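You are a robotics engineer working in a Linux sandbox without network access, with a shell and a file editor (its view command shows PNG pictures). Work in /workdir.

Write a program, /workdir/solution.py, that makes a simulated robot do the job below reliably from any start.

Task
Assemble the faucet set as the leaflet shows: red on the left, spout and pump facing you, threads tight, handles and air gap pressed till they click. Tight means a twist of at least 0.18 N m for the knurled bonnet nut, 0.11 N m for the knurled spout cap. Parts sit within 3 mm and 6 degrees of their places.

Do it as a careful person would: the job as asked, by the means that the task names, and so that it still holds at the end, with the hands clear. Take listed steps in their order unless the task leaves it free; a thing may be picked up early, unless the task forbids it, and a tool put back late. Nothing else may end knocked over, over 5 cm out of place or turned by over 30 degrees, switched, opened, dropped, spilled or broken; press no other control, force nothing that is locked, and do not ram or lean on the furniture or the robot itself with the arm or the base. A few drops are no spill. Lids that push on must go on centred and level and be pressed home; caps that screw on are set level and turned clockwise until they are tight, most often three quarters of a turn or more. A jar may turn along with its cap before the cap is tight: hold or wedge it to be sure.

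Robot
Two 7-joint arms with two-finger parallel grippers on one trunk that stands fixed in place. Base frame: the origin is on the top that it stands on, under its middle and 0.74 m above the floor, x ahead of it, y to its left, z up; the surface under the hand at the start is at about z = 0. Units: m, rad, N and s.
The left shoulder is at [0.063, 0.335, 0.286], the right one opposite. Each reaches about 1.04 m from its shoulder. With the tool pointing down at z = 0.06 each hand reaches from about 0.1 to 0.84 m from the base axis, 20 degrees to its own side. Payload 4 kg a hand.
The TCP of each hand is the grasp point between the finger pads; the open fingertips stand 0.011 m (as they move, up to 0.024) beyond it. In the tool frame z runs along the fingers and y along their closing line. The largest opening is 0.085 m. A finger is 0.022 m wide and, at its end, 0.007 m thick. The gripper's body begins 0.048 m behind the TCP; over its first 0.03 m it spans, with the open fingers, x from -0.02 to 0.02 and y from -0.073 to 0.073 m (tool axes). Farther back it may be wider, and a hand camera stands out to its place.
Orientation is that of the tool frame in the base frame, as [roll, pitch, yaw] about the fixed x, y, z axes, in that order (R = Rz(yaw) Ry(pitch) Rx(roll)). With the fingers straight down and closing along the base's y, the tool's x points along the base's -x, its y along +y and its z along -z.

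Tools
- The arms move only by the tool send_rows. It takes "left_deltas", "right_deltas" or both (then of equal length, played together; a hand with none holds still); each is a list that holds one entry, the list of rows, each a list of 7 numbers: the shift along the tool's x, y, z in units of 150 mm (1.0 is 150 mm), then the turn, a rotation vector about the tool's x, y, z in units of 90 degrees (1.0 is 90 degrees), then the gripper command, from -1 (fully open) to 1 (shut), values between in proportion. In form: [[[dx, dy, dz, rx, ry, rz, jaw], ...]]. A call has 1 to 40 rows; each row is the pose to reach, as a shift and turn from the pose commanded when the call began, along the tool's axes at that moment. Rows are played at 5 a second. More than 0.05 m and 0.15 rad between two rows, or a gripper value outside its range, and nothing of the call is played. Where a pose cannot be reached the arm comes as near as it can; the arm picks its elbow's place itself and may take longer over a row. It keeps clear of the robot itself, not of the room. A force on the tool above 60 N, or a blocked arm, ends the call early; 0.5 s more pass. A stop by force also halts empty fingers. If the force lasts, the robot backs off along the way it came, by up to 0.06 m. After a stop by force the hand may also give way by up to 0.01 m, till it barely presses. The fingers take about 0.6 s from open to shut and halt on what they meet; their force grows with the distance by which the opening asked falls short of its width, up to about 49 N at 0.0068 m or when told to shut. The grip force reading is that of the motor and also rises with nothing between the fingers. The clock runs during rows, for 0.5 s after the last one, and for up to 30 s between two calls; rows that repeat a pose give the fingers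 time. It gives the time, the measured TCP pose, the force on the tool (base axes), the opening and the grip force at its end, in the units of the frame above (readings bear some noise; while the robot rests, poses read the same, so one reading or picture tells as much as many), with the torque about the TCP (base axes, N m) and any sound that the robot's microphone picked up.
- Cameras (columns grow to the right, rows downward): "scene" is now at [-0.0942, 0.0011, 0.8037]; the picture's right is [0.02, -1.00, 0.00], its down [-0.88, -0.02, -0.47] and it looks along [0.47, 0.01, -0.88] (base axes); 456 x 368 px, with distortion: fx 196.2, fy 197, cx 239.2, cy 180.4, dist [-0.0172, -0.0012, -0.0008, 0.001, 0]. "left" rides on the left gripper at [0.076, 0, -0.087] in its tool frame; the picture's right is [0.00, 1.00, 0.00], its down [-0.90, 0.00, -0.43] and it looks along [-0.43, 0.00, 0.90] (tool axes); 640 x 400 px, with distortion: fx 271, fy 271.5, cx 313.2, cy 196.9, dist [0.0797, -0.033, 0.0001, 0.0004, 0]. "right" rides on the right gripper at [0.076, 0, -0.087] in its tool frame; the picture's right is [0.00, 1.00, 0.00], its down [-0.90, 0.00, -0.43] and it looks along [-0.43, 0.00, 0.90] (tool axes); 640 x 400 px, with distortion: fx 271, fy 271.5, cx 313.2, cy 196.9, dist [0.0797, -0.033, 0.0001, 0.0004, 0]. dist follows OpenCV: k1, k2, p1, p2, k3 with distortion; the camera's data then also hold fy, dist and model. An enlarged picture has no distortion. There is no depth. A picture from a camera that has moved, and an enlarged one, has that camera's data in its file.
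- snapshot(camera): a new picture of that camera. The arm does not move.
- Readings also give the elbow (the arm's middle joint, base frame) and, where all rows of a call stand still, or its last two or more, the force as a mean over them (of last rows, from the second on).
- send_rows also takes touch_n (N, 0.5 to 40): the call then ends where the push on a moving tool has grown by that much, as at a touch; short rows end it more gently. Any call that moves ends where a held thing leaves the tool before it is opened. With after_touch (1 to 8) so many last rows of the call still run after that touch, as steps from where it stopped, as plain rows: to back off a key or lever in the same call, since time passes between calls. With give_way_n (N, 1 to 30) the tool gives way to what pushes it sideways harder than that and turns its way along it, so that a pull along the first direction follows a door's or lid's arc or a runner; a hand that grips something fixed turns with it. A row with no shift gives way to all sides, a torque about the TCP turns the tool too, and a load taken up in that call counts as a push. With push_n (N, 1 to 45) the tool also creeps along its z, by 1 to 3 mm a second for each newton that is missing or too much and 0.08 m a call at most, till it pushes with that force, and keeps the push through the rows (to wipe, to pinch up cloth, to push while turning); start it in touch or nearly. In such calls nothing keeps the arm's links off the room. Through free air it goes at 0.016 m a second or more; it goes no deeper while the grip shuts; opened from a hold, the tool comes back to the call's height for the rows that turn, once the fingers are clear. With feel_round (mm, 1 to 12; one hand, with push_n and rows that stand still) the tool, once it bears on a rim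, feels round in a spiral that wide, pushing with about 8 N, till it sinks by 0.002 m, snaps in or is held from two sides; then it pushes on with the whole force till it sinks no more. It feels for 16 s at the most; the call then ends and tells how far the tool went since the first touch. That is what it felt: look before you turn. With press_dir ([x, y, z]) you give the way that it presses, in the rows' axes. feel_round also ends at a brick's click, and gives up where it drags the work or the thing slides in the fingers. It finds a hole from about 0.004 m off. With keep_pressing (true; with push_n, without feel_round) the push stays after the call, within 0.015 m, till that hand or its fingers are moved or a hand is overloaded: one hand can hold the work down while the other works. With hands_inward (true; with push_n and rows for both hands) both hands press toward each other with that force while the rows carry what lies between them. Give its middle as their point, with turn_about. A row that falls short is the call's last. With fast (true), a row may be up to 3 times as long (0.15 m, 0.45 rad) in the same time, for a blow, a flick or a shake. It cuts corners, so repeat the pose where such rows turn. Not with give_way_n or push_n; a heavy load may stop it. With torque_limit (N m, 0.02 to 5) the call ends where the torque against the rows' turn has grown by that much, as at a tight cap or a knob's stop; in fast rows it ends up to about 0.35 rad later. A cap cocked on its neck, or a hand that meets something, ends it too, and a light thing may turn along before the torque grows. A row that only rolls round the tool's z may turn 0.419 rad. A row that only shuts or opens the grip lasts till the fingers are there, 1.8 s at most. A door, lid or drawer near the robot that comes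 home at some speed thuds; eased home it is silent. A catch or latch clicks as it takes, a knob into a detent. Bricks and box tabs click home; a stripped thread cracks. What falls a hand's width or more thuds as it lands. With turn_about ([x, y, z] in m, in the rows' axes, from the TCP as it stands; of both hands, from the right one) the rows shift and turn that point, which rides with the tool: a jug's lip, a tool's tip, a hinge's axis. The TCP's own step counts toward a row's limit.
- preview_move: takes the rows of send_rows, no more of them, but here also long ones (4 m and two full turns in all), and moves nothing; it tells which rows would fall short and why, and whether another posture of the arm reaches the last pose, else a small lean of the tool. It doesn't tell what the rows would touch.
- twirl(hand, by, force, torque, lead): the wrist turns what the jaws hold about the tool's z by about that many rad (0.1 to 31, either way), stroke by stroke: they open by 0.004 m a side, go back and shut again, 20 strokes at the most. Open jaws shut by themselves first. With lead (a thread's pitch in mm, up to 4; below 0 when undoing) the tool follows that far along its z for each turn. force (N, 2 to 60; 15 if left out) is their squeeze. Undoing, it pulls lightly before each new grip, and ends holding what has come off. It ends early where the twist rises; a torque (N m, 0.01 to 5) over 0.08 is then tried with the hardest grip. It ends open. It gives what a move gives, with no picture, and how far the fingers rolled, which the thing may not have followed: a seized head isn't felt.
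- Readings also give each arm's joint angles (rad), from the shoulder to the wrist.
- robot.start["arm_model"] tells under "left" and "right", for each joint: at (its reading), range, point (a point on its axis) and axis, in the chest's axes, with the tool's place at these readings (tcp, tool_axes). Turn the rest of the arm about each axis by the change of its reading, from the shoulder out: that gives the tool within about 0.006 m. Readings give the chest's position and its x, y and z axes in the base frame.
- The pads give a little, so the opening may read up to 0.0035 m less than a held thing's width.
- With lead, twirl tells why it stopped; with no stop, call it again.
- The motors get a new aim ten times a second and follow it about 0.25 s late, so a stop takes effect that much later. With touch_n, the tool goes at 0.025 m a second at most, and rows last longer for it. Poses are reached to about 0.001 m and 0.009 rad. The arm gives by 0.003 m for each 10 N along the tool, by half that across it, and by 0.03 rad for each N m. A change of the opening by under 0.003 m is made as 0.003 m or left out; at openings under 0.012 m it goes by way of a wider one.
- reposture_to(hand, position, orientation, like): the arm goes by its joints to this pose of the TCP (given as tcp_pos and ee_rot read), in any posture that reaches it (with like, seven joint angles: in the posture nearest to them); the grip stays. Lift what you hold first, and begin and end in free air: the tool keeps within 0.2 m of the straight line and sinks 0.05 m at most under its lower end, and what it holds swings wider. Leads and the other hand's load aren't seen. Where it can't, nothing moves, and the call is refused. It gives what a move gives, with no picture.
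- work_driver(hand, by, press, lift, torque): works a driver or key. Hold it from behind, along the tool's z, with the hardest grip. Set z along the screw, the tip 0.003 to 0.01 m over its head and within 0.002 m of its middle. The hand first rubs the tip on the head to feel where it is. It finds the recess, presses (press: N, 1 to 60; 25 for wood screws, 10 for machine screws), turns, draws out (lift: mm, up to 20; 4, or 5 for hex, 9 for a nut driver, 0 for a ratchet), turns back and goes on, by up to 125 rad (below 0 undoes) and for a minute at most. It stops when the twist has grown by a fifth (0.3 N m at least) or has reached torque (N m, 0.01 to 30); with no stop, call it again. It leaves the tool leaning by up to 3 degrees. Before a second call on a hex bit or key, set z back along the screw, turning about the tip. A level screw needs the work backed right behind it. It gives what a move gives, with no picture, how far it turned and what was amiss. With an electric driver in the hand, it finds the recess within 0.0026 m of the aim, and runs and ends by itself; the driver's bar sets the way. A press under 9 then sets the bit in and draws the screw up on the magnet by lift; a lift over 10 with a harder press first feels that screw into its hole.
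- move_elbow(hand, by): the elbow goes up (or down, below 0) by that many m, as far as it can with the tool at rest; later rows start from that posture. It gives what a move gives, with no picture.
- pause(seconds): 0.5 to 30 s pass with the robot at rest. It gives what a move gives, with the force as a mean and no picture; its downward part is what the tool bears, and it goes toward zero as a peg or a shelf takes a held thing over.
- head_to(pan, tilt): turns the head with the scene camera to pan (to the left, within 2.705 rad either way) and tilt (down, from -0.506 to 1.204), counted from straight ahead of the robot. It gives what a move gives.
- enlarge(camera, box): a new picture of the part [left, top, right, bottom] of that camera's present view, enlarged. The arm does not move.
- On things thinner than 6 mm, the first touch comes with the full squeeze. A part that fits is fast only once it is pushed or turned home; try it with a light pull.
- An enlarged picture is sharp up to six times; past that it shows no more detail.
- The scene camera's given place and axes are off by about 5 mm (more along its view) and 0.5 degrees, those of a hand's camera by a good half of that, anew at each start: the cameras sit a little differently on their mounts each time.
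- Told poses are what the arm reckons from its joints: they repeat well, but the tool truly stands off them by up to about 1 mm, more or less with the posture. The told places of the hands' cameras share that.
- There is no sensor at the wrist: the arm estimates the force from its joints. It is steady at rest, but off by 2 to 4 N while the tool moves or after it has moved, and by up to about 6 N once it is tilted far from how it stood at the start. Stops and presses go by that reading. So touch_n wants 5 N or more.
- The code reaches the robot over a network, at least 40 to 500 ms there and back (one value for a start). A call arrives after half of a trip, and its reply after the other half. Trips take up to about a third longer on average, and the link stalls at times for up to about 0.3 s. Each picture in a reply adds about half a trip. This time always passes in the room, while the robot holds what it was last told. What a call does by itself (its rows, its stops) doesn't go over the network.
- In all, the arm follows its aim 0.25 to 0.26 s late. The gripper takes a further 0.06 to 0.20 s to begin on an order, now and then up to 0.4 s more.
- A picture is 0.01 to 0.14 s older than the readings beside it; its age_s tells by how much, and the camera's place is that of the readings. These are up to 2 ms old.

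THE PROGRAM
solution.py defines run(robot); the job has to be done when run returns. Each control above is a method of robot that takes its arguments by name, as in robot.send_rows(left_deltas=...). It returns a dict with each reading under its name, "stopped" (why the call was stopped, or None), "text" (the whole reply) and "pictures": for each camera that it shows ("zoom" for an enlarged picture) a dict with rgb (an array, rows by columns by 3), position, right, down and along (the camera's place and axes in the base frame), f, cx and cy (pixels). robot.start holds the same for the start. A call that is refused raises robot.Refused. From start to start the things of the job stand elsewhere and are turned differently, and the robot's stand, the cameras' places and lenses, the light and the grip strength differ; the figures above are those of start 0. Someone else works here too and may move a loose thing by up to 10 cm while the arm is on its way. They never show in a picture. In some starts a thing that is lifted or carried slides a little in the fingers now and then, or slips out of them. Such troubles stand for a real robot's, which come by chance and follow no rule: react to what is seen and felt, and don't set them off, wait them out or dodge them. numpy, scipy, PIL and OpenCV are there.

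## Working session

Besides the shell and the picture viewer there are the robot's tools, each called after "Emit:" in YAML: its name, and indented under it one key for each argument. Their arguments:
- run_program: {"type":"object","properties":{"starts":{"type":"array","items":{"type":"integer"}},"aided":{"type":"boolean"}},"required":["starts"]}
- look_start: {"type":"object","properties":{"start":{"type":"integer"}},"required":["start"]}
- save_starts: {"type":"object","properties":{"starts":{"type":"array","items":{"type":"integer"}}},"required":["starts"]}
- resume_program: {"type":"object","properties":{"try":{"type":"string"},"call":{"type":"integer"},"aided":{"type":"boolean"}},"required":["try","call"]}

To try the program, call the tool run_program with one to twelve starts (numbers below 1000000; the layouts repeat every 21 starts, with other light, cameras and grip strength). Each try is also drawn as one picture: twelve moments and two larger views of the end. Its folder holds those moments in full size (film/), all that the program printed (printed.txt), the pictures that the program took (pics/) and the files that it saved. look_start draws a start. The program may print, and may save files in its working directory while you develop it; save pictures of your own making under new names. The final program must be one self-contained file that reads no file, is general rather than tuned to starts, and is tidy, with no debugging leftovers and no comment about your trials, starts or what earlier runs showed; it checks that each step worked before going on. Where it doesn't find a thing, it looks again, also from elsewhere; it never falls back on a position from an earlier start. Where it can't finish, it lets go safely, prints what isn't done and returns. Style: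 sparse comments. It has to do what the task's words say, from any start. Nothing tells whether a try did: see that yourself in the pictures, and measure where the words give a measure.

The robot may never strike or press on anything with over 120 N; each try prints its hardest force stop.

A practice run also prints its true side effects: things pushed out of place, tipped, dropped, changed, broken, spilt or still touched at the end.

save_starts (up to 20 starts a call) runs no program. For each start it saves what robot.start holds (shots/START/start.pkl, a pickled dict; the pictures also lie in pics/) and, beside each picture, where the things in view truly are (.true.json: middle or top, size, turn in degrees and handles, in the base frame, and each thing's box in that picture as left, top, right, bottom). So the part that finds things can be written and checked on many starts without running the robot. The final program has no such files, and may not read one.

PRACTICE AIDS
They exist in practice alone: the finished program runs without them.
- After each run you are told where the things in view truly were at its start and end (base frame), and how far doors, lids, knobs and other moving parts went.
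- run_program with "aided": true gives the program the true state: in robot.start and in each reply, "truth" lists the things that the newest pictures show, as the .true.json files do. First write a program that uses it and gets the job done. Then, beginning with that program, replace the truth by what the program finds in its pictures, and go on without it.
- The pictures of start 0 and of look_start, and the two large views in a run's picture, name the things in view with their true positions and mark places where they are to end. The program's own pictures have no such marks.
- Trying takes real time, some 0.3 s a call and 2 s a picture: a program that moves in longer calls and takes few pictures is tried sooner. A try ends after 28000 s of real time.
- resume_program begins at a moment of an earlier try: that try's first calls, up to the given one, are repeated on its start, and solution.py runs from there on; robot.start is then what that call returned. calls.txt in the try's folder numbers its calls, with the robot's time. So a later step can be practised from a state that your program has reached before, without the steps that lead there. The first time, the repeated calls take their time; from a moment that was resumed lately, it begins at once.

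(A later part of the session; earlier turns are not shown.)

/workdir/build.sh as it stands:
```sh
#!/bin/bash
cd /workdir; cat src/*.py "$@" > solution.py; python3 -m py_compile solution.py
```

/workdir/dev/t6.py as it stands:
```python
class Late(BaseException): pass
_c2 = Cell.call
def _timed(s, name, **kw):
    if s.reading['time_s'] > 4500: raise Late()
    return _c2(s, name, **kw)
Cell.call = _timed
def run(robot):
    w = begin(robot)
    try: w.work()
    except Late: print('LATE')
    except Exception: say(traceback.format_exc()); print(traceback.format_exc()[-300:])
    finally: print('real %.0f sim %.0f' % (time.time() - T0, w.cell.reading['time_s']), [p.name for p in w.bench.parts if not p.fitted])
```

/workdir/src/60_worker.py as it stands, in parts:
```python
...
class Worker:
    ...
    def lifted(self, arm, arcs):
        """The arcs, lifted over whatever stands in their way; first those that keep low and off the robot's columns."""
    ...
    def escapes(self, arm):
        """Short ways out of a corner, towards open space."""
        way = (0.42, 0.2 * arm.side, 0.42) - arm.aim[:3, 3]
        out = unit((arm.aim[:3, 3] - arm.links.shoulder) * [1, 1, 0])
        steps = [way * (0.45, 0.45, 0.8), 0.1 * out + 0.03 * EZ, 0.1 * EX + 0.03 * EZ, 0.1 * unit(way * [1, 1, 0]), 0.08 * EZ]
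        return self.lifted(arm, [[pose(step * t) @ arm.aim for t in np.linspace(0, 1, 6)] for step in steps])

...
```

```bash
cd /workdir; cat dev/mock.py; ls -la log.txt tmp/log.txt tmp/mock* 2>/dev/null
```

```text
"""A crude kinematic stand-in for the robot, to catch Python errors. usage: mock.py layout [fault ...]"""
import sys, os, json, pickle, glob, time
os.makedirs('/workdir/tmp/mock', exist_ok=True); os.chdir('/workdir/tmp/mock')
for f in glob.glob('*'): os.remove(f)
for _f in sorted(glob.glob('/workdir/src/*.py')) + ['/workdir/dev/truth.py', '/workdir/dev/trace.py', '/workdir/dev/t6.py']: exec(compile(open(_f).read(), _f, 'exec'))
RGB = np.array([(150, 122, 82), (150, 150, 150), (215, 160, 35), (170, 30, 30), (40, 60, 170), (30, 130, 60), (190, 190, 195), (45, 45, 45)], float)
class Mock:
    class Refused(Exception): pass
    def __init__(s, n, faults):
        s.start = pickle.load(open(f'/workdir/shots/{n}/start.pkl', 'rb')); s.faults = faults
        for p in s.start['pictures'].values(): p['rgb'] = np.full_like(p['rgb'], (170, 140, 95))
        s.c = Cell(s); s.b = Bench(s.c.arms); s.r = {k: v for k, v in s.start.items() if k != 'pictures'}; s.c.reading = s.r
        th = list({(t['name'], tuple(t['centre'])): t for cam in ('scene', 'left', 'right') for t in json.load(open(f'/workdir/shots/{n}/pics/000_{cam}.true.json'))['things']}.values())
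        s.b.pose = true_parts(s.b.parts, th); s.A = {a.name: a for a in s.c.arms}; s.eye = eye_of(s.start['pictures']['scene']); s.carried = 0
    def out(s, text='', stopped=None, **k): s.r['time_s'] += 1; return dict(s.r, text=text, stopped=stopped, **k)
    def put(s, a, T, q=None):
        q = a.links.inverse(T, a.joints, 1.0)[0] if q is None else q
        if q is not None: s.r[a.name + '_joint angles'] = q
        s.r[a.name + '_tcp_pos'] = T[:3, 3]; s.r[a.name + '_ee_rot'] = Rotation.from_matrix(T[:3, :3]).as_euler('xyz'); a.aim = T
        if a.load: a.load.pose = T @ a.held
    def settle(s, p):
        pl = s.b.place(p)
        if np.linalg.norm((p.pose - pl)[:2, 3]) < .008 and lean_of(p.pose) < .1: p.pose = s.b.seated(p, 0 if p.fitted else p.stands_off * MM)
        else: p.pose = shift(z=-p.points(.001)[:, 2].min()) @ p.pose
    def jaw(s, a, w):
        if a.load and w > a.width + .002: p, a.load = a.load, None; s.settle(p)
        if not a.load and w < a.width:
            for p in s.b.parts:
                P = apply(inv(a.pose), p.points(.001)); P = P[(abs(P[:, 0]) < .011) & (abs(P[:, 2] - tip_reach(a.width / 2) + .018) < .018) & (abs(P[:, 1]) < a.width / 2)]
                if len(P) > 5 and np.ptp(P[:, 1]) > w:
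                    a.load, a.held = p, shift(y=-(P[:, 1].min() + P[:, 1].max()) / 2) @ inv(a.pose) @ p.pose; s.r[a.name + '_grip_width'] = np.ptp(P[:, 1]); s.carried = 0
        if not a.load: s.r[a.name + '_grip_width'] = w
    def send_rows(s, left_deltas=None, right_deltas=None, push_n=0, **k):
        a = s.A['left' if left_deltas else 'right']; rows = np.array((left_deltas or right_deltas)[0]); T0 = a.aim
        D = np.diff(np.vstack([np.zeros(7), rows]), axis=0)
        assert len(rows) <= 40 and np.linalg.norm(D[:, :3], axis=1).max() * .15 < .0501, 'row too long'
        T = T0 @ pose(rows[-1, :3] * .15) @ turn(rows[-1, 3:6], np.pi / 2); stop = None; text = ''
        if push_n and a.load: T = shift(z=-.01) @ T
        if a.load:
            P, pl = T @ a.held, s.b.place(a.load)
            low = pl[2, 3] + a.load.stands_off * MM - P[2, 3] if np.linalg.norm((P - pl)[:2, 3]) < .008 else -apply(P, a.load.shape.hull())[:, 2].min()
            if low > 0: T = shift(z=low) @ T; stop = 'touch' if 'touch_n' in k else None
        elif push_n > 20:
            for p in s.b.parts:
                if p.clicks and np.linalg.norm((p.pose - T)[:2, 3]) < .01: p.fitted = True; s.settle(p); text = 'heard: snap'
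        s.put(a, T); s.jaw(a, (1 - rows[-1, 6]) / 2 * OPEN)
        if a.load and len(rows) > 6 and T[2, 3] > .15 and (f := next((f for f in s.faults if f in a.load.name), None)):
            s.faults.remove(f); p, a.load = a.load, None; rng = np.random.default_rng(len(f))
            p.pose = pose(apply(s.b.pose, (-.15, rng.uniform(-.2, .2), 0))) @ turn(EZ, rng.uniform(0, 6)) @ p.resting(p.rests[-1]); s.r[a.name + '_grip_width'] = 0.; stop = text = 'left the tool'
        return s.out(text, stop)
    def reposture_to(s, hand, position, orientation, like): s.put(s.A[hand], pose(position, Rotation.from_euler('xyz', orientation).as_matrix()), np.array(like)); return s.out()
    def twirl(s, hand, by, **k):
        for p in s.b.parts:
            if p.torque and np.linalg.norm((p.pose - s.A[hand].pose)[:2, 3]) < .01: p.fitted = by > 0; s.settle(p)
        return s.out('rose to the torque', **{'fingers rolled': 18})
    def preview_move(s, **k): return dict(text='every row is in reach', stopped=None)
    def head_to(s, **k): return s.out()
    def pause(s, **k): return s.out()
    def snapshot(s, camera): return s.out(pictures={camera: s.start['pictures'][camera]})
    def enlarge(s, camera, box):
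        L = s.start['pictures'][camera]; H, W = L['rgb'].shape[:2]; k = W / (box[2] - box[0]) * 1.0
        eye = s.eye if camera == 'scene' else s.A[camera].pose @ s.A[camera].camera
        pic = dict(rgb=np.full((H, W, 3), (170, 140, 95), np.uint8), position=eye[:3, 3], right=eye[:3, 0], down=eye[:3, 1], along=eye[:3, 2], f=L['f'] * k, cx=(L['cx'] - box[0]) * k, cy=(L['cy'] - box[1]) * k)
        v = View(pic, eye, np.zeros(2)); things = s.b.things() + [(finger_shape(a.width), a.pose) for a in s.A.values()]
        im = pic['rgb'].astype(float); Z = np.full((H, W), 9.)
        for sh, T in things:
            P = apply(T, sh.skin[:, :3]); N = sh.skin[:, 3:6] @ T[:3, :3].T; (y, x), z, ins = v.pixels(P); ins &= (N * (P - eye[:3, 3])).sum(1) < 0
            if not ins.any(): continue
            col = RGB[sh.skin[:, 9].astype(int)] * (.72 + N @ (.14, .1, .3))[:, None]; r = int(.42 * sh.step * MM * v.f / np.median(z[ins]) + .55)
            o = np.flatnonzero(ins); o = o[np.argsort(-z[o])]
            for dy, dx in itertools.product(range(-r, r + 1), repeat=2):
                yy, xx = np.clip(y[o] + dy, 0, H - 1), np.clip(x[o] + dx, 0, W - 1); m = z[o] < Z[yy, xx]; Z[yy[m], xx[m]] = z[o][m]; im[yy[m], xx[m]] = col[o][m]
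        pic['rgb'] = np.clip(im, 0, 255).astype(np.uint8)
        return s.out(pictures={'zoom': pic})
Worker.find_mount = lambda w, a: None; Match.plausible = lambda m, e=0: m.edge > .45 and m.colour > .25 and m.share > .1
m = Mock(int(sys.argv[1]), sys.argv[2:]); run(m)
print('true off', [(p.name, np.round(gap(p.pose, m.b.place(p))[0] / MM)) for p in m.b.parts if gap(p.pose, m.b.place(p))[0] > .001])
tmp/mock:
total 42016
drwxr-xr-x 2 agent agent  61440 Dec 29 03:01 .
drwxr-xr-x 7 agent agent   4096 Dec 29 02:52 ..
-rw-r--r-- 1 agent agent  11898 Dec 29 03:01 log.txt
-rw-r--r-- 1 agent agent 107142 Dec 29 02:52 v0018_sight_deck.jpg
-rw-r--r-- 1 agent agent   1678 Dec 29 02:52 v0018_sight_deck.pk
-rw-r--r-- 1 agent agent 100066 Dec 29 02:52 v0022_sight_deck.jpg
-rw-r--r-- 1 agent agent   1678 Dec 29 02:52 v0022_sight_deck.pk
-rw-r--r-- 1 agent agent  45370 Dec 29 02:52 v0027_survey.jpg
-rw-r--r-- 1 agent agent   1678 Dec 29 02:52 v0027_survey.pk
-rw-r--r-- 1 agent agent  39972 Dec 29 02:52 v0028_survey.jpg
-rw-r--r-- 1 agent agent   1678 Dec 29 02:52 v0028_survey.pk
-rw-r--r-- 1 agent agent  27046 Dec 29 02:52 v0033_survey.jpg
-rw-r--r-- 1 agent agent   1678 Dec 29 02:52 v0033_survey.pk
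-rw-r--r-- 1 agent agent  27386 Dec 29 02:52 v0034_survey.jpg
-rw-r--r-- 1 agent agent   1678 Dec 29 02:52 v0034_survey.pk
-rw-r--r-- 1 agent agent 105067 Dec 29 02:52 v0043_sight_deck.jpg
-rw-r--r-- 1 agent agent   1673 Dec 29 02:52 v0043_sight_deck.pk
-rw-r--r-- 1 agent agent  92191 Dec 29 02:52 v0048_sight_deck.jpg
-rw-r--r-- 1 agent agent   1673 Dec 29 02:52 v0048_sight_deck.pk
-rw-r--r-- 1 agent agent  36679 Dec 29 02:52 v0053_survey.jpg
-rw-r--r-- 1 agent agent   1673 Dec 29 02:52 v0053_survey.pk
-rw-r--r-- 1 agent agent  32846 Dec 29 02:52 v0054_survey.jpg
-rw-r--r-- 1 agent agent   1673 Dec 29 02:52 v0054_survey.pk
-rw-r--r-- 1 agent agent  24516 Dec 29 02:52 v0058_survey.jpg
-rw-r--r-- 1 agent agent   1673 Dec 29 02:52 v0058_survey.pk
-rw-r--r-- 1 agent agent  26669 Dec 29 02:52 v0059_survey.jpg
-rw-r--r-- 1 agent agent   1673 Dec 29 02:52 v0059_survey.pk
-rw-r--r-- 1 agent agent  35623 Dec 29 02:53 v0067_confirm.jpg
-rw-r--r-- 1 agent agent 153670 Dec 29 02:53 v0067_confirm.pk
-rw-r--r-- 1 agent agent  57770 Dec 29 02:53 v0068_spot.jpg
-rw-r--r-- 1 agent agent 153670 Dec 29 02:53 v0068_spot.pk
-rw-r--r-- 1 agent agent  54780 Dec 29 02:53 v0071_confirm.jpg
-rw-r--r-- 1 agent agent 153670 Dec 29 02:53 v0071_confirm.pk
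-rw-r--r-- 1 agent agent 123792 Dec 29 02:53 v0077_sight_load.jpg
-rw-r--r-- 1 agent agent   3591 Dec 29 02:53 v0077_sight_load.pk
-rw-r--r-- 1 agent agent 146961 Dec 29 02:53 v0081_sight_load.jpg
-rw-r--r-- 1 agent agent   3750 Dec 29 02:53 v0081_sight_load.pk
-rw-r--r-- 1 agent agent 116062 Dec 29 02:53 v0082_sight_place.jpg
-rw-r--r-- 1 agent agent   3747 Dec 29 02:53 v0082_sight_place.pk
-rw-r--r-- 1 agent agent 137917 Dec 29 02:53 v0085_sight_load.jpg
-rw-r--r-- 1 agent agent   3750 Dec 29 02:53 v0085_sight_load.pk
-rw-r--r-- 1 agent agent 130921 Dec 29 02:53 v0086_sight_place.jpg
-rw-r--r-- 1 agent agent   3747 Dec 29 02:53 v0086_sight_place.pk
-rw-r--r-- 1 agent agent 191909 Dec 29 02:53 v0089_sight_load.jpg
-rw-r--r-- 1 agent agent   3750 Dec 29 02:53 v0089_sight_load.pk
-rw-r--r-- 1 agent agent 200076 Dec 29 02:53 v0092_inspect.jpg
-rw-r--r-- 1 agent agent   3749 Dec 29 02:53 v0092_inspect.pk
-rw-r--r-- 1 agent agent  31663 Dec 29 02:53 v0096_confirm.jpg
-rw-r--r-- 1 agent agent 153829 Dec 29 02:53 v0096_confirm.pk
-rw-r--r-- 1 agent agent  42850 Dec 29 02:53 v0097_spot.jpg
-rw-r--r-- 1 agent agent 153829 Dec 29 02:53 v0097_spot.pk
-rw-r--r-- 1 agent agent  61520 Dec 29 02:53 v0100_confirm.jpg
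-rw-r--r-- 1 agent agent 153829 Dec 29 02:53 v0100_confirm.pk
-rw-r--r-- 1 agent agent 104981 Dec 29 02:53 v0106_sight_load.jpg
-rw-r--r-- 1 agent agent   3591 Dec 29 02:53 v0106_sight_load.pk
-rw-r--r-- 1 agent agent 167413 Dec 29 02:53 v0110_sight_load.jpg
-rw-r--r-- 1 agent agent   3750 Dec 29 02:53 v0110_sight_load.pk
-rw-r--r-- 1 agent agent 178328 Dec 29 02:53 v0111_sight_place.jpg
-rw-r--r-- 1 agent agent   3747 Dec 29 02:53 v0111_sight_place.pk
-rw-r--r-- 1 agent agent 201860 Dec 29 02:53 v0114_sight_load.jpg
-rw-r--r-- 1 agent agent   3750 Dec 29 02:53 v0114_sight_load.pk
-rw-r--r-- 1 agent agent 179523 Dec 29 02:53 v0115_sight_place.jpg
-rw-r--r-- 1 agent agent   3747 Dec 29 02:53 v0115_sight_place.pk
-rw-r--r-- 1 agent agent 202788 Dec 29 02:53 v0118_sight_load.jpg
-rw-r--r-- 1 agent agent   3750 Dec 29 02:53 v0118_sight_load.pk
-rw-r--r-- 1 agent agent 231651 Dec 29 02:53 v0121_inspect.jpg
-rw-r--r-- 1 agent agent   3749 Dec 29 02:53 v0121_inspect.pk
-rw-r--r-- 1 agent agent  33783 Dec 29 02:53 v0126_scans.jpg
-rw-r--r-- 1 agent agent 153826 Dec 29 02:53 v0126_scans.pk
-rw-r--r-- 1 agent agent  48922 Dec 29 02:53 v0130_scans.jpg
-rw-r--r-- 1 agent agent 153826 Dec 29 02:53 v0130_scans.pk
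-rw-r--r-- 1 agent agent  62293 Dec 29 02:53 v0134_scans.jpg
-rw-r--r-- 1 agent agent 153826 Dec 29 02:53 v0134_scans.pk
-rw-r--r-- 1 agent agent  23614 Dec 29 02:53 v0142_scans.jpg
-rw-r--r-- 1 agent agent 153662 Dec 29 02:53 v0142_scans.pk
-rw-r--r-- 1 agent agent  28782 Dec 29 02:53 v0149_scans.jpg
-rw-r--r-- 1 agent agent 153826 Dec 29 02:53 v0149_scans.pk
-rw-r--r-- 1 agent agent  67186 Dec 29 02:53 v0153_scans.jpg
-rw-r--r-- 1 agent agent 153826 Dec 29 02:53 v0153_scans.pk
-rw-r--r-- 1 agent agent  31104 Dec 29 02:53 v0160_scans.jpg
-rw-r--r-- 1 agent agent 153662 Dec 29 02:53 v0160_scans.pk
-rw-r--r-- 1 agent agent  32554 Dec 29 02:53 v0167_scans.jpg
-rw-r--r-- 1 agent agent 153826 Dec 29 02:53 v0167_scans.pk
-rw-r--r-- 1 agent agent  13779 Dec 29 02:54 v0174_scans.jpg
-rw-r--r-- 1 agent agent 153662 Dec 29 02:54 v0174_scans.pk
-rw-r--r-- 1 agent agent  34240 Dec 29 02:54 v0178_scans.jpg
-rw-r--r-- 1 agent agent 153662 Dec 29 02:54 v0178_scans.pk
-rw-r--r-- 1 agent agent  35421 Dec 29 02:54 v0182_scans.jpg
-rw-r--r-- 1 agent agent 153662 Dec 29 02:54 v0182_scans.pk
-rw-r--r-- 1 agent agent  20232 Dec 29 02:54 v0190_scans.jpg
-rw-r--r-- 1 agent agent 153826 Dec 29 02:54 v0190_scans.pk
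-rw-r--r-- 1 agent agent  69232 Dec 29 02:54 v0194_scans.jpg
-rw-r--r-- 1 agent agent 153826 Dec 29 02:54 v0194_scans.pk
-rw-r--r-- 1 agent agent  68762 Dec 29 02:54 v0199_scans.jpg
-rw-r--r-- 1 agent agent 153826 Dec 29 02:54 v0199_scans.pk
-rw-r--r-- 1 agent agent  22199 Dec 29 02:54 v0204_scans.jpg
-rw-r--r-- 1 agent agent 153826 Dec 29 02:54 v0204_scans.pk
-rw-r--r-- 1 agent agent  60096 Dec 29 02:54 v0208_scans.jpg
-rw-r--r-- 1 agent agent 153826 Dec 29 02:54 v0208_scans.pk
-rw-r--r-- 1 agent agent  44345 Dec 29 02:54 v0214_scans.jpg
-rw-r--r-- 1 agent agent 153826 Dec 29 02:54 v0214_scans.pk
-rw-r--r-- 1 agent agent  36560 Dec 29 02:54 v0218_scans.jpg
-rw-r--r-- 1 agent agent 153826 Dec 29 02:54 v0218_scans.pk
-rw-r--r-- 1 agent agent  23614 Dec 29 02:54 v0225_scans.jpg
-rw-r--r-- 1 agent agent 153662 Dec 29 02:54 v0225_scans.pk
-rw-r--r-- 1 agent agent  28819 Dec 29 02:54 v0232_scans.jpg
-rw-r--r-- 1 agent agent 153826 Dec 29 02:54 v0232_scans.pk
-rw-r--r-- 1 agent agent  62241 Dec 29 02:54 v0236_scans.jpg
-rw-r--r-- 1 agent agent 153826 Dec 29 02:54 v0236_scans.pk
-rw-r--r-- 1 agent agent  27828 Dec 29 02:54 v0240_scans.jpg
-rw-r--r-- 1 agent agent 153826 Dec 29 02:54 v0240_scans.pk
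-rw-r--r-- 1 agent agent  82526 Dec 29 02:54 v0244_scans.jpg
-rw-r--r-- 1 agent agent 153826 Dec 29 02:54 v0244_scans.pk
-rw-r--r-- 1 agent agent  42053 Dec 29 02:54 v0248_scans.jpg
-rw-r--r-- 1 agent agent 153826 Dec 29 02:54 v0248_scans.pk
-rw-r--r-- 1 agent agent  13779 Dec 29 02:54 v0255_scans.jpg
-rw-r--r-- 1 agent agent 153662 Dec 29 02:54 v0255_scans.pk
-rw-r--r-- 1 agent agent  34240 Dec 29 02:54 v0259_scans.jpg
-rw-r--r-- 1 agent agent 153662 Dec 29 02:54 v0259_scans.pk
-rw-r--r-- 1 agent agent  35421 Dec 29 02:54 v0263_scans.jpg
-rw-r--r-- 1 agent agent 153662 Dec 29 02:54 v0263_scans.pk
-rw-r--r-- 1 agent agent  20230 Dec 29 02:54 v0271_scans.jpg
-rw-r--r-- 1 agent agent 153826 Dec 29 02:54 v0271_scans.pk
-rw-r--r-- 1 agent agent  69333 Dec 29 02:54 v0275_scans.jpg
-rw-r--r-- 1 agent agent 153826 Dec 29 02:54 v0275_scans.pk
-rw-r--r-- 1 agent agent  68720 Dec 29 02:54 v0280_scans.jpg
-rw-r--r-- 1 agent agent 153826 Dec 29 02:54 v0280_scans.pk
-rw-r--r-- 1 agent agent  22279 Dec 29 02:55 v0285_scans.jpg
-rw-r--r-- 1 agent agent 153826 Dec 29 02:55 v0285_scans.pk
-rw-r--r-- 1 agent agent  60139 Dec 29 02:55 v0289_scans.jpg
-rw-r--r-- 1 agent agent 153826 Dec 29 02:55 v0289_scans.pk
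-rw-r--r-- 1 agent agent  46389 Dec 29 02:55 v0293_confirm.jpg
-rw-r--r-- 1 agent agent 153988 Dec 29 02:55 v0293_confirm.pk
-rw-r--r-- 1 agent agent  88064 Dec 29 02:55 v0294_spot.jpg
-rw-r--r-- 1 agent agent 153988 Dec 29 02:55 v0294_spot.pk
-rw-r--r-- 1 agent agent  83362 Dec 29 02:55 v0297_confirm.jpg
-rw-r--r-- 1 agent agent 153988 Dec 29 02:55 v0297_confirm.pk
-rw-r--r-- 1 agent agent 133019 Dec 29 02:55 v0303_sight_load.jpg
< truncated lines 218-415 >
...pg
-rw-r--r-- 1 agent agent   3741 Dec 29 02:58 v0683_revisits.pk
-rw-r--r-- 1 agent agent  40349 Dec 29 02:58 v0691_revisits.jpg
-rw-r--r-- 1 agent agent   3746 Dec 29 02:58 v0691_revisits.pk
-rw-r--r-- 1 agent agent  36692 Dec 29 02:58 v0692_revisits.jpg
-rw-r--r-- 1 agent agent   3746 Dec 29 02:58 v0692_revisits.pk
-rw-r--r-- 1 agent agent  14605 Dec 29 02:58 v0701_revisits.jpg
-rw-r--r-- 1 agent agent   3741 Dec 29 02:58 v0701_revisits.pk
-rw-r--r-- 1 agent agent  17851 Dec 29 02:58 v0702_revisits.jpg
-rw-r--r-- 1 agent agent   3741 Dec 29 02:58 v0702_revisits.pk
-rw-r--r-- 1 agent agent  20124 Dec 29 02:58 v0710_revisits.jpg
-rw-r--r-- 1 agent agent   3746 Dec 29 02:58 v0710_revisits.pk
-rw-r--r-- 1 agent agent  23196 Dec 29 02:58 v0711_revisits.jpg
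-rw-r--r-- 1 agent agent   3746 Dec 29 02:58 v0711_revisits.pk
-rw-r--r-- 1 agent agent  34637 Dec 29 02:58 v0715_scans.jpg
-rw-r--r-- 1 agent agent 153826 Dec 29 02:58 v0715_scans.pk
-rw-r--r-- 1 agent agent  60900 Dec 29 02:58 v0719_scans.jpg
-rw-r--r-- 1 agent agent 153826 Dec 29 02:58 v0719_scans.pk
-rw-r--r-- 1 agent agent  58090 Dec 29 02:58 v0723_scans.jpg
-rw-r--r-- 1 agent agent 153826 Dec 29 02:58 v0723_scans.pk
-rw-r--r-- 1 agent agent  46379 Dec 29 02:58 v0727_scans.jpg
-rw-r--r-- 1 agent agent 153826 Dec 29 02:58 v0727_scans.pk
-rw-r--r-- 1 agent agent  64026 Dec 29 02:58 v0731_scans.jpg
-rw-r--r-- 1 agent agent 153826 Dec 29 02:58 v0731_scans.pk
-rw-r--r-- 1 agent agent  61925 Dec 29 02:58 v0736_scans.jpg
-rw-r--r-- 1 agent agent 153826 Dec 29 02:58 v0736_scans.pk
-rw-r--r-- 1 agent agent  31404 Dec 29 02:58 v0740_scans.jpg
-rw-r--r-- 1 agent agent 153826 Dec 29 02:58 v0740_scans.pk
-rw-r--r-- 1 agent agent  18639 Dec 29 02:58 v0746_scans.jpg
-rw-r--r-- 1 agent agent 153826 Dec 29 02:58 v0746_scans.pk
-rw-r--r-- 1 agent agent  11231 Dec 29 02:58 v0754_scans.jpg
-rw-r--r-- 1 agent agent 153821 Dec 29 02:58 v0754_scans.pk
-rw-r--r-- 1 agent agent  20521 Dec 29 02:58 v0758_scans.jpg
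-rw-r--r-- 1 agent agent 153821 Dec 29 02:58 v0758_scans.pk
-rw-r--r-- 1 agent agent  28768 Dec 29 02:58 v0762_scans.jpg
-rw-r--r-- 1 agent agent 153821 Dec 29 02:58 v0762_scans.pk
-rw-r--r-- 1 agent agent  38269 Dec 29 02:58 v0766_scans.jpg
-rw-r--r-- 1 agent agent 153821 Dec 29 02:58 v0766_scans.pk
-rw-r--r-- 1 agent agent  20239 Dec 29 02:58 v0773_scans.jpg
-rw-r--r-- 1 agent agent 153826 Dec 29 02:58 v0773_scans.pk
-rw-r--r-- 1 agent agent  30821 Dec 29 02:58 v0777_scans.jpg
-rw-r--r-- 1 agent agent 153826 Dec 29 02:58 v0777_scans.pk
-rw-r--r-- 1 agent agent  14785 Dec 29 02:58 v0784_scans.jpg
-rw-r--r-- 1 agent agent 153821 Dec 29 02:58 v0784_scans.pk
-rw-r--r-- 1 agent agent  24327 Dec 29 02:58 v0791_scans.jpg
-rw-r--r-- 1 agent agent 153826 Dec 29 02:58 v0791_scans.pk
-rw-r--r-- 1 agent agent  37091 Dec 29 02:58 v0801_revisits.jpg
-rw-r--r-- 1 agent agent   3741 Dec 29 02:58 v0801_revisits.pk
-rw-r--r-- 1 agent agent  34070 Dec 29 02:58 v0802_revisits.jpg
-rw-r--r-- 1 agent agent   3741 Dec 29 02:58 v0802_revisits.pk
-rw-r--r-- 1 agent agent  40346 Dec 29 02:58 v0810_revisits.jpg
-rw-r--r-- 1 agent agent   3746 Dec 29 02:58 v0810_revisits.pk
-rw-r--r-- 1 agent agent  36701 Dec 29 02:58 v0811_revisits.jpg
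-rw-r--r-- 1 agent agent   3746 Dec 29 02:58 v0811_revisits.pk
-rw-r--r-- 1 agent agent  14605 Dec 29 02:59 v0820_revisits.jpg
-rw-r--r-- 1 agent agent   3741 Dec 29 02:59 v0820_revisits.pk
-rw-r--r-- 1 agent agent  17851 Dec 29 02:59 v0821_revisits.jpg
-rw-r--r-- 1 agent agent   3741 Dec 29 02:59 v0821_revisits.pk
-rw-r--r-- 1 agent agent  20124 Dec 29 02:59 v0829_revisits.jpg
-rw-r--r-- 1 agent agent   3746 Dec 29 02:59 v0829_revisits.pk
-rw-r--r-- 1 agent agent  23196 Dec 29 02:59 v0830_revisits.jpg
-rw-r--r-- 1 agent agent   3746 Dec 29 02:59 v0830_revisits.pk
-rw-r--r-- 1 agent agent  34637 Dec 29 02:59 v0834_scans.jpg
-rw-r--r-- 1 agent agent 153826 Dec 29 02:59 v0834_scans.pk
-rw-r--r-- 1 agent agent  60900 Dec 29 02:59 v0838_scans.jpg
-rw-r--r-- 1 agent agent 153826 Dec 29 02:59 v0838_scans.pk
-rw-r--r-- 1 agent agent  58090 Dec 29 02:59 v0842_scans.jpg
-rw-r--r-- 1 agent agent 153826 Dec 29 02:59 v0842_scans.pk
-rw-r--r-- 1 agent agent  46379 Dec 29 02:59 v0846_scans.jpg
-rw-r--r-- 1 agent agent 153826 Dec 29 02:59 v0846_scans.pk
-rw-r--r-- 1 agent agent  64026 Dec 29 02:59 v0850_scans.jpg
-rw-r--r-- 1 agent agent 153826 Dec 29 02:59 v0850_scans.pk
-rw-r--r-- 1 agent agent  61925 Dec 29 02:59 v0855_scans.jpg
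-rw-r--r-- 1 agent agent 153826 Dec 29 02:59 v0855_scans.pk
-rw-r--r-- 1 agent agent  31404 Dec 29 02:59 v0859_scans.jpg
-rw-r--r-- 1 agent agent 153826 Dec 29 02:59 v0859_scans.pk
-rw-r--r-- 1 agent agent  18639 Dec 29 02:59 v0865_scans.jpg
-rw-r--r-- 1 agent agent 153826 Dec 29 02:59 v0865_scans.pk
-rw-r--r-- 1 agent agent  11231 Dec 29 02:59 v0873_scans.jpg
-rw-r--r-- 1 agent agent 153821 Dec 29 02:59 v0873_scans.pk
-rw-r--r-- 1 agent agent  20521 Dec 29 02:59 v0877_scans.jpg
-rw-r--r-- 1 agent agent 153821 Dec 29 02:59 v0877_scans.pk
-rw-r--r-- 1 agent agent  28768 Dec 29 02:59 v0881_scans.jpg
-rw-r--r-- 1 agent agent 153821 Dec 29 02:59 v0881_scans.pk
-rw-r--r-- 1 agent agent  38269 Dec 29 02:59 v0885_scans.jpg
-rw-r--r-- 1 agent agent 153821 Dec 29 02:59 v0885_scans.pk
-rw-r--r-- 1 agent agent  20239 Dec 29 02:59 v0892_scans.jpg
-rw-r--r-- 1 agent agent 153826 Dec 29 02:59 v0892_scans.pk
-rw-r--r-- 1 agent agent  30821 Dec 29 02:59 v0896_scans.jpg
-rw-r--r-- 1 agent agent 153826 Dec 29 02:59 v0896_scans.pk
-rw-r--r-- 1 agent agent  14785 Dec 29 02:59 v0903_scans.jpg
-rw-r--r-- 1 agent agent 153821 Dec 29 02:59 v0903_scans.pk
-rw-r--r-- 1 agent agent  24327 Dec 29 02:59 v0910_scans.jpg
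-rw-r--r-- 1 agent agent 153826 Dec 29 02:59 v0910_scans.pk
-rw-r--r-- 1 agent agent  37091 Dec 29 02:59 v0920_revisits.jpg
-rw-r--r-- 1 agent agent   3741 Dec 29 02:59 v0920_revisits.pk
-rw-r--r-- 1 agent agent  34070 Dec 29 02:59 v0921_revisits.jpg
-rw-r--r-- 1 agent agent   3741 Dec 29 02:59 v0921_revisits.pk
-rw-r--r-- 1 agent agent  40346 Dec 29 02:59 v0929_revisits.jpg
-rw-r--r-- 1 agent agent   3746 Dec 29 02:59 v0929_revisits.pk
-rw-r--r-- 1 agent agent  36701 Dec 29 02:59 v0930_revisits.jpg
-rw-r--r-- 1 agent agent   3746 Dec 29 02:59 v0930_revisits.pk
-rw-r--r-- 1 agent agent  14605 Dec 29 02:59 v0939_revisits.jpg
-rw-r--r-- 1 agent agent   3741 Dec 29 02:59 v0939_revisits.pk
-rw-r--r-- 1 agent agent  17851 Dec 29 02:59 v0940_revisits.jpg
-rw-r--r-- 1 agent agent   3741 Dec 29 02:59 v0940_revisits.pk
-rw-r--r-- 1 agent agent  20124 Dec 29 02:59 v0948_revisits.jpg
-rw-r--r-- 1 agent agent   3746 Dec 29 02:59 v0948_revisits.pk
-rw-r--r-- 1 agent agent  23196 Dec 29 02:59 v0949_revisits.jpg
-rw-r--r-- 1 agent agent   3746 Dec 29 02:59 v0949_revisits.pk
-rw-r--r-- 1 agent agent  34637 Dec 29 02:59 v0953_scans.jpg
-rw-r--r-- 1 agent agent 153826 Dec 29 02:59 v0953_scans.pk
-rw-r--r-- 1 agent agent  60900 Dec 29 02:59 v0957_scans.jpg
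-rw-r--r-- 1 agent agent 153826 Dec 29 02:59 v0957_scans.pk
-rw-r--r-- 1 agent agent  58090 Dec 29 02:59 v0961_scans.jpg
-rw-r--r-- 1 agent agent 153826 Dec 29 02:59 v0961_scans.pk
-rw-r--r-- 1 agent agent  46379 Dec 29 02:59 v0965_scans.jpg
-rw-r--r-- 1 agent agent 153826 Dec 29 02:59 v0965_scans.pk
-rw-r--r-- 1 agent agent  64026 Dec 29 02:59 v0969_scans.jpg
-rw-r--r-- 1 agent agent 153826 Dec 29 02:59 v0969_scans.pk
-rw-r--r-- 1 agent agent  61925 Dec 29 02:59 v0974_scans.jpg
-rw-r--r-- 1 agent agent 153826 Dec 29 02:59 v0974_scans.pk
-rw-r--r-- 1 agent agent  31404 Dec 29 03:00 v0978_scans.jpg
-rw-r--r-- 1 agent agent 153826 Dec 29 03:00 v0978_scans.pk
-rw-r--r-- 1 agent agent  18639 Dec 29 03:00 v0984_scans.jpg
-rw-r--r-- 1 agent agent 153826 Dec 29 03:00 v0984_scans.pk
-rw-r--r-- 1 agent agent  11231 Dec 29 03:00 v0992_scans.jpg
-rw-r--r-- 1 agent agent 153821 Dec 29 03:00 v0992_scans.pk
-rw-r--r-- 1 agent agent  20521 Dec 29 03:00 v0996_scans.jpg
-rw-r--r-- 1 agent agent 153821 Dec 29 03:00 v0996_scans.pk
-rw-r--r-- 1 agent agent  28768 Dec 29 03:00 v1000_scans.jpg
-rw-r--r-- 1 agent agent 153821 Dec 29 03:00 v1000_scans.pk
-rw-r--r-- 1 agent agent  38269 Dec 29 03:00 v1004_scans.jpg
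-rw-r--r-- 1 agent agent 153821 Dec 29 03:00 v1004_scans.pk
-rw-r--r-- 1 agent agent  20239 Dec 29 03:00 v1011_scans.jpg
-rw-r--r-- 1 agent agent 153826 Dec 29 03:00 v1011_scans.pk
-rw-r--r-- 1 agent agent  30821 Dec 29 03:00 v1015_scans.jpg
-rw-r--r-- 1 agent agent 153826 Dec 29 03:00 v1015_scans.pk
-rw-r--r-- 1 agent agent  14785 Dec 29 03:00 v1022_scans.jpg
-rw-r--r-- 1 agent agent 153821 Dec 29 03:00 v1022_scans.pk
-rw-r--r-- 1 agent agent  24327 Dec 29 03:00 v1029_scans.jpg
-rw-r--r-- 1 agent agent 153826 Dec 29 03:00 v1029_scans.pk
-rw-r--r-- 1 agent agent  37091 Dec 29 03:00 v1039_revisits.jpg
-rw-r--r-- 1 agent agent   3741 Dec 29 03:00 v1039_revisits.pk
-rw-r--r-- 1 agent agent  34070 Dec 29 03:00 v1040_revisits.jpg
-rw-r--r-- 1 agent agent   3741 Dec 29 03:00 v1040_revisits.pk
-rw-r--r-- 1 agent agent  40346 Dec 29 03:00 v1048_revisits.jpg
-rw-r--r-- 1 agent agent   3746 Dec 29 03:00 v1048_revisits.pk
-rw-r--r-- 1 agent agent  36701 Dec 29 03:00 v1049_revisits.jpg
-rw-r--r-- 1 agent agent   3746 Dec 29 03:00 v1049_revisits.pk
-rw-r--r-- 1 agent agent  14605 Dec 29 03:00 v1058_revisits.jpg
-rw-r--r-- 1 agent agent   3741 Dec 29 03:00 v1058_revisits.pk
-rw-r--r-- 1 agent agent  17851 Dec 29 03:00 v1059_revisits.jpg
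-rw-r--r-- 1 agent agent   3741 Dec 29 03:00 v1059_revisits.pk
-rw-r--r-- 1 agent agent  20124 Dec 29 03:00 v1067_revisits.jpg
-rw-r--r-- 1 agent agent   3746 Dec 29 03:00 v1067_revisits.pk
-rw-r--r-- 1 agent agent  23196 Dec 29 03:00 v1068_revisits.jpg
-rw-r--r-- 1 agent agent   3746 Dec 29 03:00 v1068_revisits.pk
-rw-r--r-- 1 agent agent  34637 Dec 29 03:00 v1072_scans.jpg
-rw-r--r-- 1 agent agent 153826 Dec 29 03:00 v1072_scans.pk
-rw-r--r-- 1 agent agent  60900 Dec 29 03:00 v1076_scans.jpg
-rw-r--r-- 1 agent agent 153826 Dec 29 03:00 v1076_scans.pk
-rw-r--r-- 1 agent agent  58090 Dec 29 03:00 v1080_scans.jpg
-rw-r--r-- 1 agent agent 153826 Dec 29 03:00 v1080_scans.pk
-rw-r--r-- 1 agent agent  46379 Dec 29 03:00 v1084_scans.jpg
-rw-r--r-- 1 agent agent 153826 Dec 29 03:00 v1084_scans.pk
-rw-r--r-- 1 agent agent  64026 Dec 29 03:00 v1088_scans.jpg
-rw-r--r-- 1 agent agent 153826 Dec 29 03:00 v1088_scans.pk
-rw-r--r-- 1 agent agent  61925 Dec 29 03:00 v1093_scans.jpg
-rw-r--r-- 1 agent agent 153826 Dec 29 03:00 v1093_scans.pk
-rw-r--r-- 1 agent agent  31404 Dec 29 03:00 v1097_scans.jpg
-rw-r--r-- 1 agent agent 153826 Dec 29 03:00 v1097_scans.pk
-rw-r--r-- 1 agent agent  18639 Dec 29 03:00 v1103_scans.jpg
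-rw-r--r-- 1 agent agent 153826 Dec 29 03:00 v1103_scans.pk
-rw-r--r-- 1 agent agent  11231 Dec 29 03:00 v1111_scans.jpg
-rw-r--r-- 1 agent agent 153821 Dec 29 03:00 v1111_scans.pk
-rw-r--r-- 1 agent agent  20521 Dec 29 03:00 v1115_scans.jpg
-rw-r--r-- 1 agent agent 153821 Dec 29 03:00 v1115_scans.pk
-rw-r--r-- 1 agent agent  28768 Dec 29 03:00 v1119_scans.jpg
-rw-r--r-- 1 agent agent 153821 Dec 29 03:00 v1119_scans.pk
-rw-r--r-- 1 agent agent  38269 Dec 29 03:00 v1123_scans.jpg
-rw-r--r-- 1 agent agent 153821 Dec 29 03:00 v1123_scans.pk
-rw-r--r-- 1 agent agent  20239 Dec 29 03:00 v1130_scans.jpg
-rw-r--r-- 1 agent agent 153826 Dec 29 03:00 v1130_scans.pk
-rw-r--r-- 1 agent agent  30821 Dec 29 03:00 v1134_scans.jpg
-rw-r--r-- 1 agent agent 153826 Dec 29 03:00 v1134_scans.pk
-rw-r--r-- 1 agent agent  14785 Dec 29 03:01 v1141_scans.jpg
-rw-r--r-- 1 agent agent 153821 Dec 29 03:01 v1141_scans.pk
-rw-r--r-- 1 agent agent  24327 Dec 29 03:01 v1148_scans.jpg
-rw-r--r-- 1 agent agent 153826 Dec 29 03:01 v1148_scans.pk
-rw-r--r-- 1 agent agent  37091 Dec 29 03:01 v1158_revisits.jpg
-rw-r--r-- 1 agent agent   3741 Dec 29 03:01 v1158_revisits.pk
-rw-r--r-- 1 agent agent  34070 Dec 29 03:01 v1159_revisits.jpg
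-rw-r--r-- 1 agent agent   3741 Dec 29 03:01 v1159_revisits.pk
-rw-r--r-- 1 agent agent  40346 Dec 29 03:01 v1167_revisits.jpg
-rw-r--r-- 1 agent agent   3746 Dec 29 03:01 v1167_revisits.pk
-rw-r--r-- 1 agent agent  36701 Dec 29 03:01 v1168_revisits.jpg
-rw-r--r-- 1 agent agent   3746 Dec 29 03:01 v1168_revisits.pk
-rw-r--r-- 1 agent agent  14605 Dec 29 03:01 v1177_revisits.jpg
-rw-r--r-- 1 agent agent   3741 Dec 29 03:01 v1177_revisits.pk
-rw-r--r-- 1 agent agent  17851 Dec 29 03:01 v1178_revisits.jpg
-rw-r--r-- 1 agent agent   3741 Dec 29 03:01 v1178_revisits.pk
-rw-r--r-- 1 agent agent  20124 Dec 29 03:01 v1186_revisits.jpg
-rw-r--r-- 1 agent agent   3746 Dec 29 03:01 v1186_revisits.pk
-rw-r--r-- 1 agent agent  23196 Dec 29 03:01 v1187_revisits.jpg
-rw-r--r-- 1 agent agent   3746 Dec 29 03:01 v1187_revisits.pk
-rw-r--r-- 1 agent agent  34637 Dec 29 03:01 v1191_scans.jpg
-rw-r--r-- 1 agent agent 153826 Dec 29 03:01 v1191_scans.pk
-rw-r--r-- 1 agent agent  60900 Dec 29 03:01 v1195_scans.jpg
-rw-r--r-- 1 agent agent 153826 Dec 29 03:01 v1195_scans.pk
-rw-r--r-- 1 agent agent  58090 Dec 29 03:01 v1199_scans.jpg
-rw-r--r-- 1 agent agent 153826 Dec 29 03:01 v1199_scans.pk
-rw-r--r-- 1 agent agent  46379 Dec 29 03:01 v1203_scans.jpg
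-rw-r--r-- 1 agent agent 153826 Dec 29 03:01 v1203_scans.pk
-rw-r--r-- 1 agent agent  64026 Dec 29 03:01 v1207_scans.jpg
-rw-r--r-- 1 agent agent 153826 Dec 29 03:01 v1207_scans.pk
-rw-r--r-- 1 agent agent  61925 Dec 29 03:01 v1212_scans.jpg
-rw-r--r-- 1 agent agent 153826 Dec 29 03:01 v1212_scans.pk
-rw-r--r-- 1 agent agent  31404 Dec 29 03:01 v1216_scans.jpg
-rw-r--r-- 1 agent agent 153826 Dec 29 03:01 v1216_scans.pk
-rw-r--r-- 1 agent agent  18639 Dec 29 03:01 v1222_scans.jpg
-rw-r--r-- 1 agent agent 153826 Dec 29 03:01 v1222_scans.pk
-rw-r--r-- 1 agent agent  11231 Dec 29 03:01 v1230_scans.jpg
-rw-r--r-- 1 agent agent 153821 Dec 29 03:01 v1230_scans.pk
-rw-r--r-- 1 agent agent  20521 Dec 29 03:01 v1234_scans.jpg
-rw-r--r-- 1 agent agent 153821 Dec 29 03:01 v1234_scans.pk
-rw-r--r-- 1 agent agent  28768 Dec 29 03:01 v1238_scans.jpg
-rw-r--r-- 1 agent agent 153821 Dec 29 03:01 v1238_scans.pk
-rw-r--r-- 1 agent agent  38269 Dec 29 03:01 v1242_scans.jpg
-rw-r--r-- 1 agent agent 153821 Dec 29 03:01 v1242_scans.pk
-rw-r--r-- 1 agent agent  20239 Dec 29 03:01 v1249_scans.jpg
-rw-r--r-- 1 agent agent 153826 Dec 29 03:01 v1249_scans.pk
-rw-r--r-- 1 agent agent  30821 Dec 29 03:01 v1253_scans.jpg
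-rw-r--r-- 1 agent agent 153826 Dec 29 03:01 v1253_scans.pk
-rw-r--r-- 1 agent agent  14785 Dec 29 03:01 v1260_scans.jpg
-rw-r--r-- 1 agent agent 153821 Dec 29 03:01 v1260_scans.pk
-rw-r--r-- 1 agent agent  24327 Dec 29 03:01 v1267_scans.jpg
-rw-r--r-- 1 agent agent 153826 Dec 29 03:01 v1267_scans.pk
-rw-r--r-- 1 agent agent  37091 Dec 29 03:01 v1277_revisits.jpg
-rw-r--r-- 1 agent agent   3741 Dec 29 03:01 v1277_revisits.pk
-rw-r--r-- 1 agent agent  34070 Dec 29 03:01 v1278_revisits.jpg
-rw-r--r-- 1 agent agent   3741 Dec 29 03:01 v1278_revisits.pk
-rw-r--r-- 1 agent agent  40346 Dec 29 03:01 v1286_revisits.jpg
-rw-r--r-- 1 agent agent   3746 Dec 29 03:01 v1286_revisits.pk
```

```bash
cd /workdir; grep -c Traceback tmp/mock/log.txt; grep -E "=====|!!!!!" tmp/mock/log.txt | cut -c1-90 | uniq -c | head -12 | tr '\n' ';'; sed -i 's/^Worker.find_mount = lambda w, a: None;/gloss = lambda v, s, T: float(agreement(v, [(s, T)]) > .7); Worker.find_mount = lambda w, a: None;/' dev/mock.py
rm -rf tmp/src_019; cp -r src tmp/src_019; ./build.sh dev/truth.py dev/trace.py dev/t6.py
```

```text
0
      1 ===== hot cartridge real 53;      1 ===== cold cartridge real 59;      1 ===== deck plate real 64;      1 !!!!! 208 deck plate the deck plate is nowhere to be seen;      1 ===== deck plate real 107;      1 ===== hot bonnet nut real 156;      1 !!!!! 335 hot bonnet nut it slipped out of the fingers;      1 ===== hot bonnet nut real 163;      1 ===== cold bonnet nut real 219;      1 ===== spout real 227;      1 ===== spout cap real 234;      1 !!!!! 791 spout cap the spout cap is nowhere to be seen;
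```

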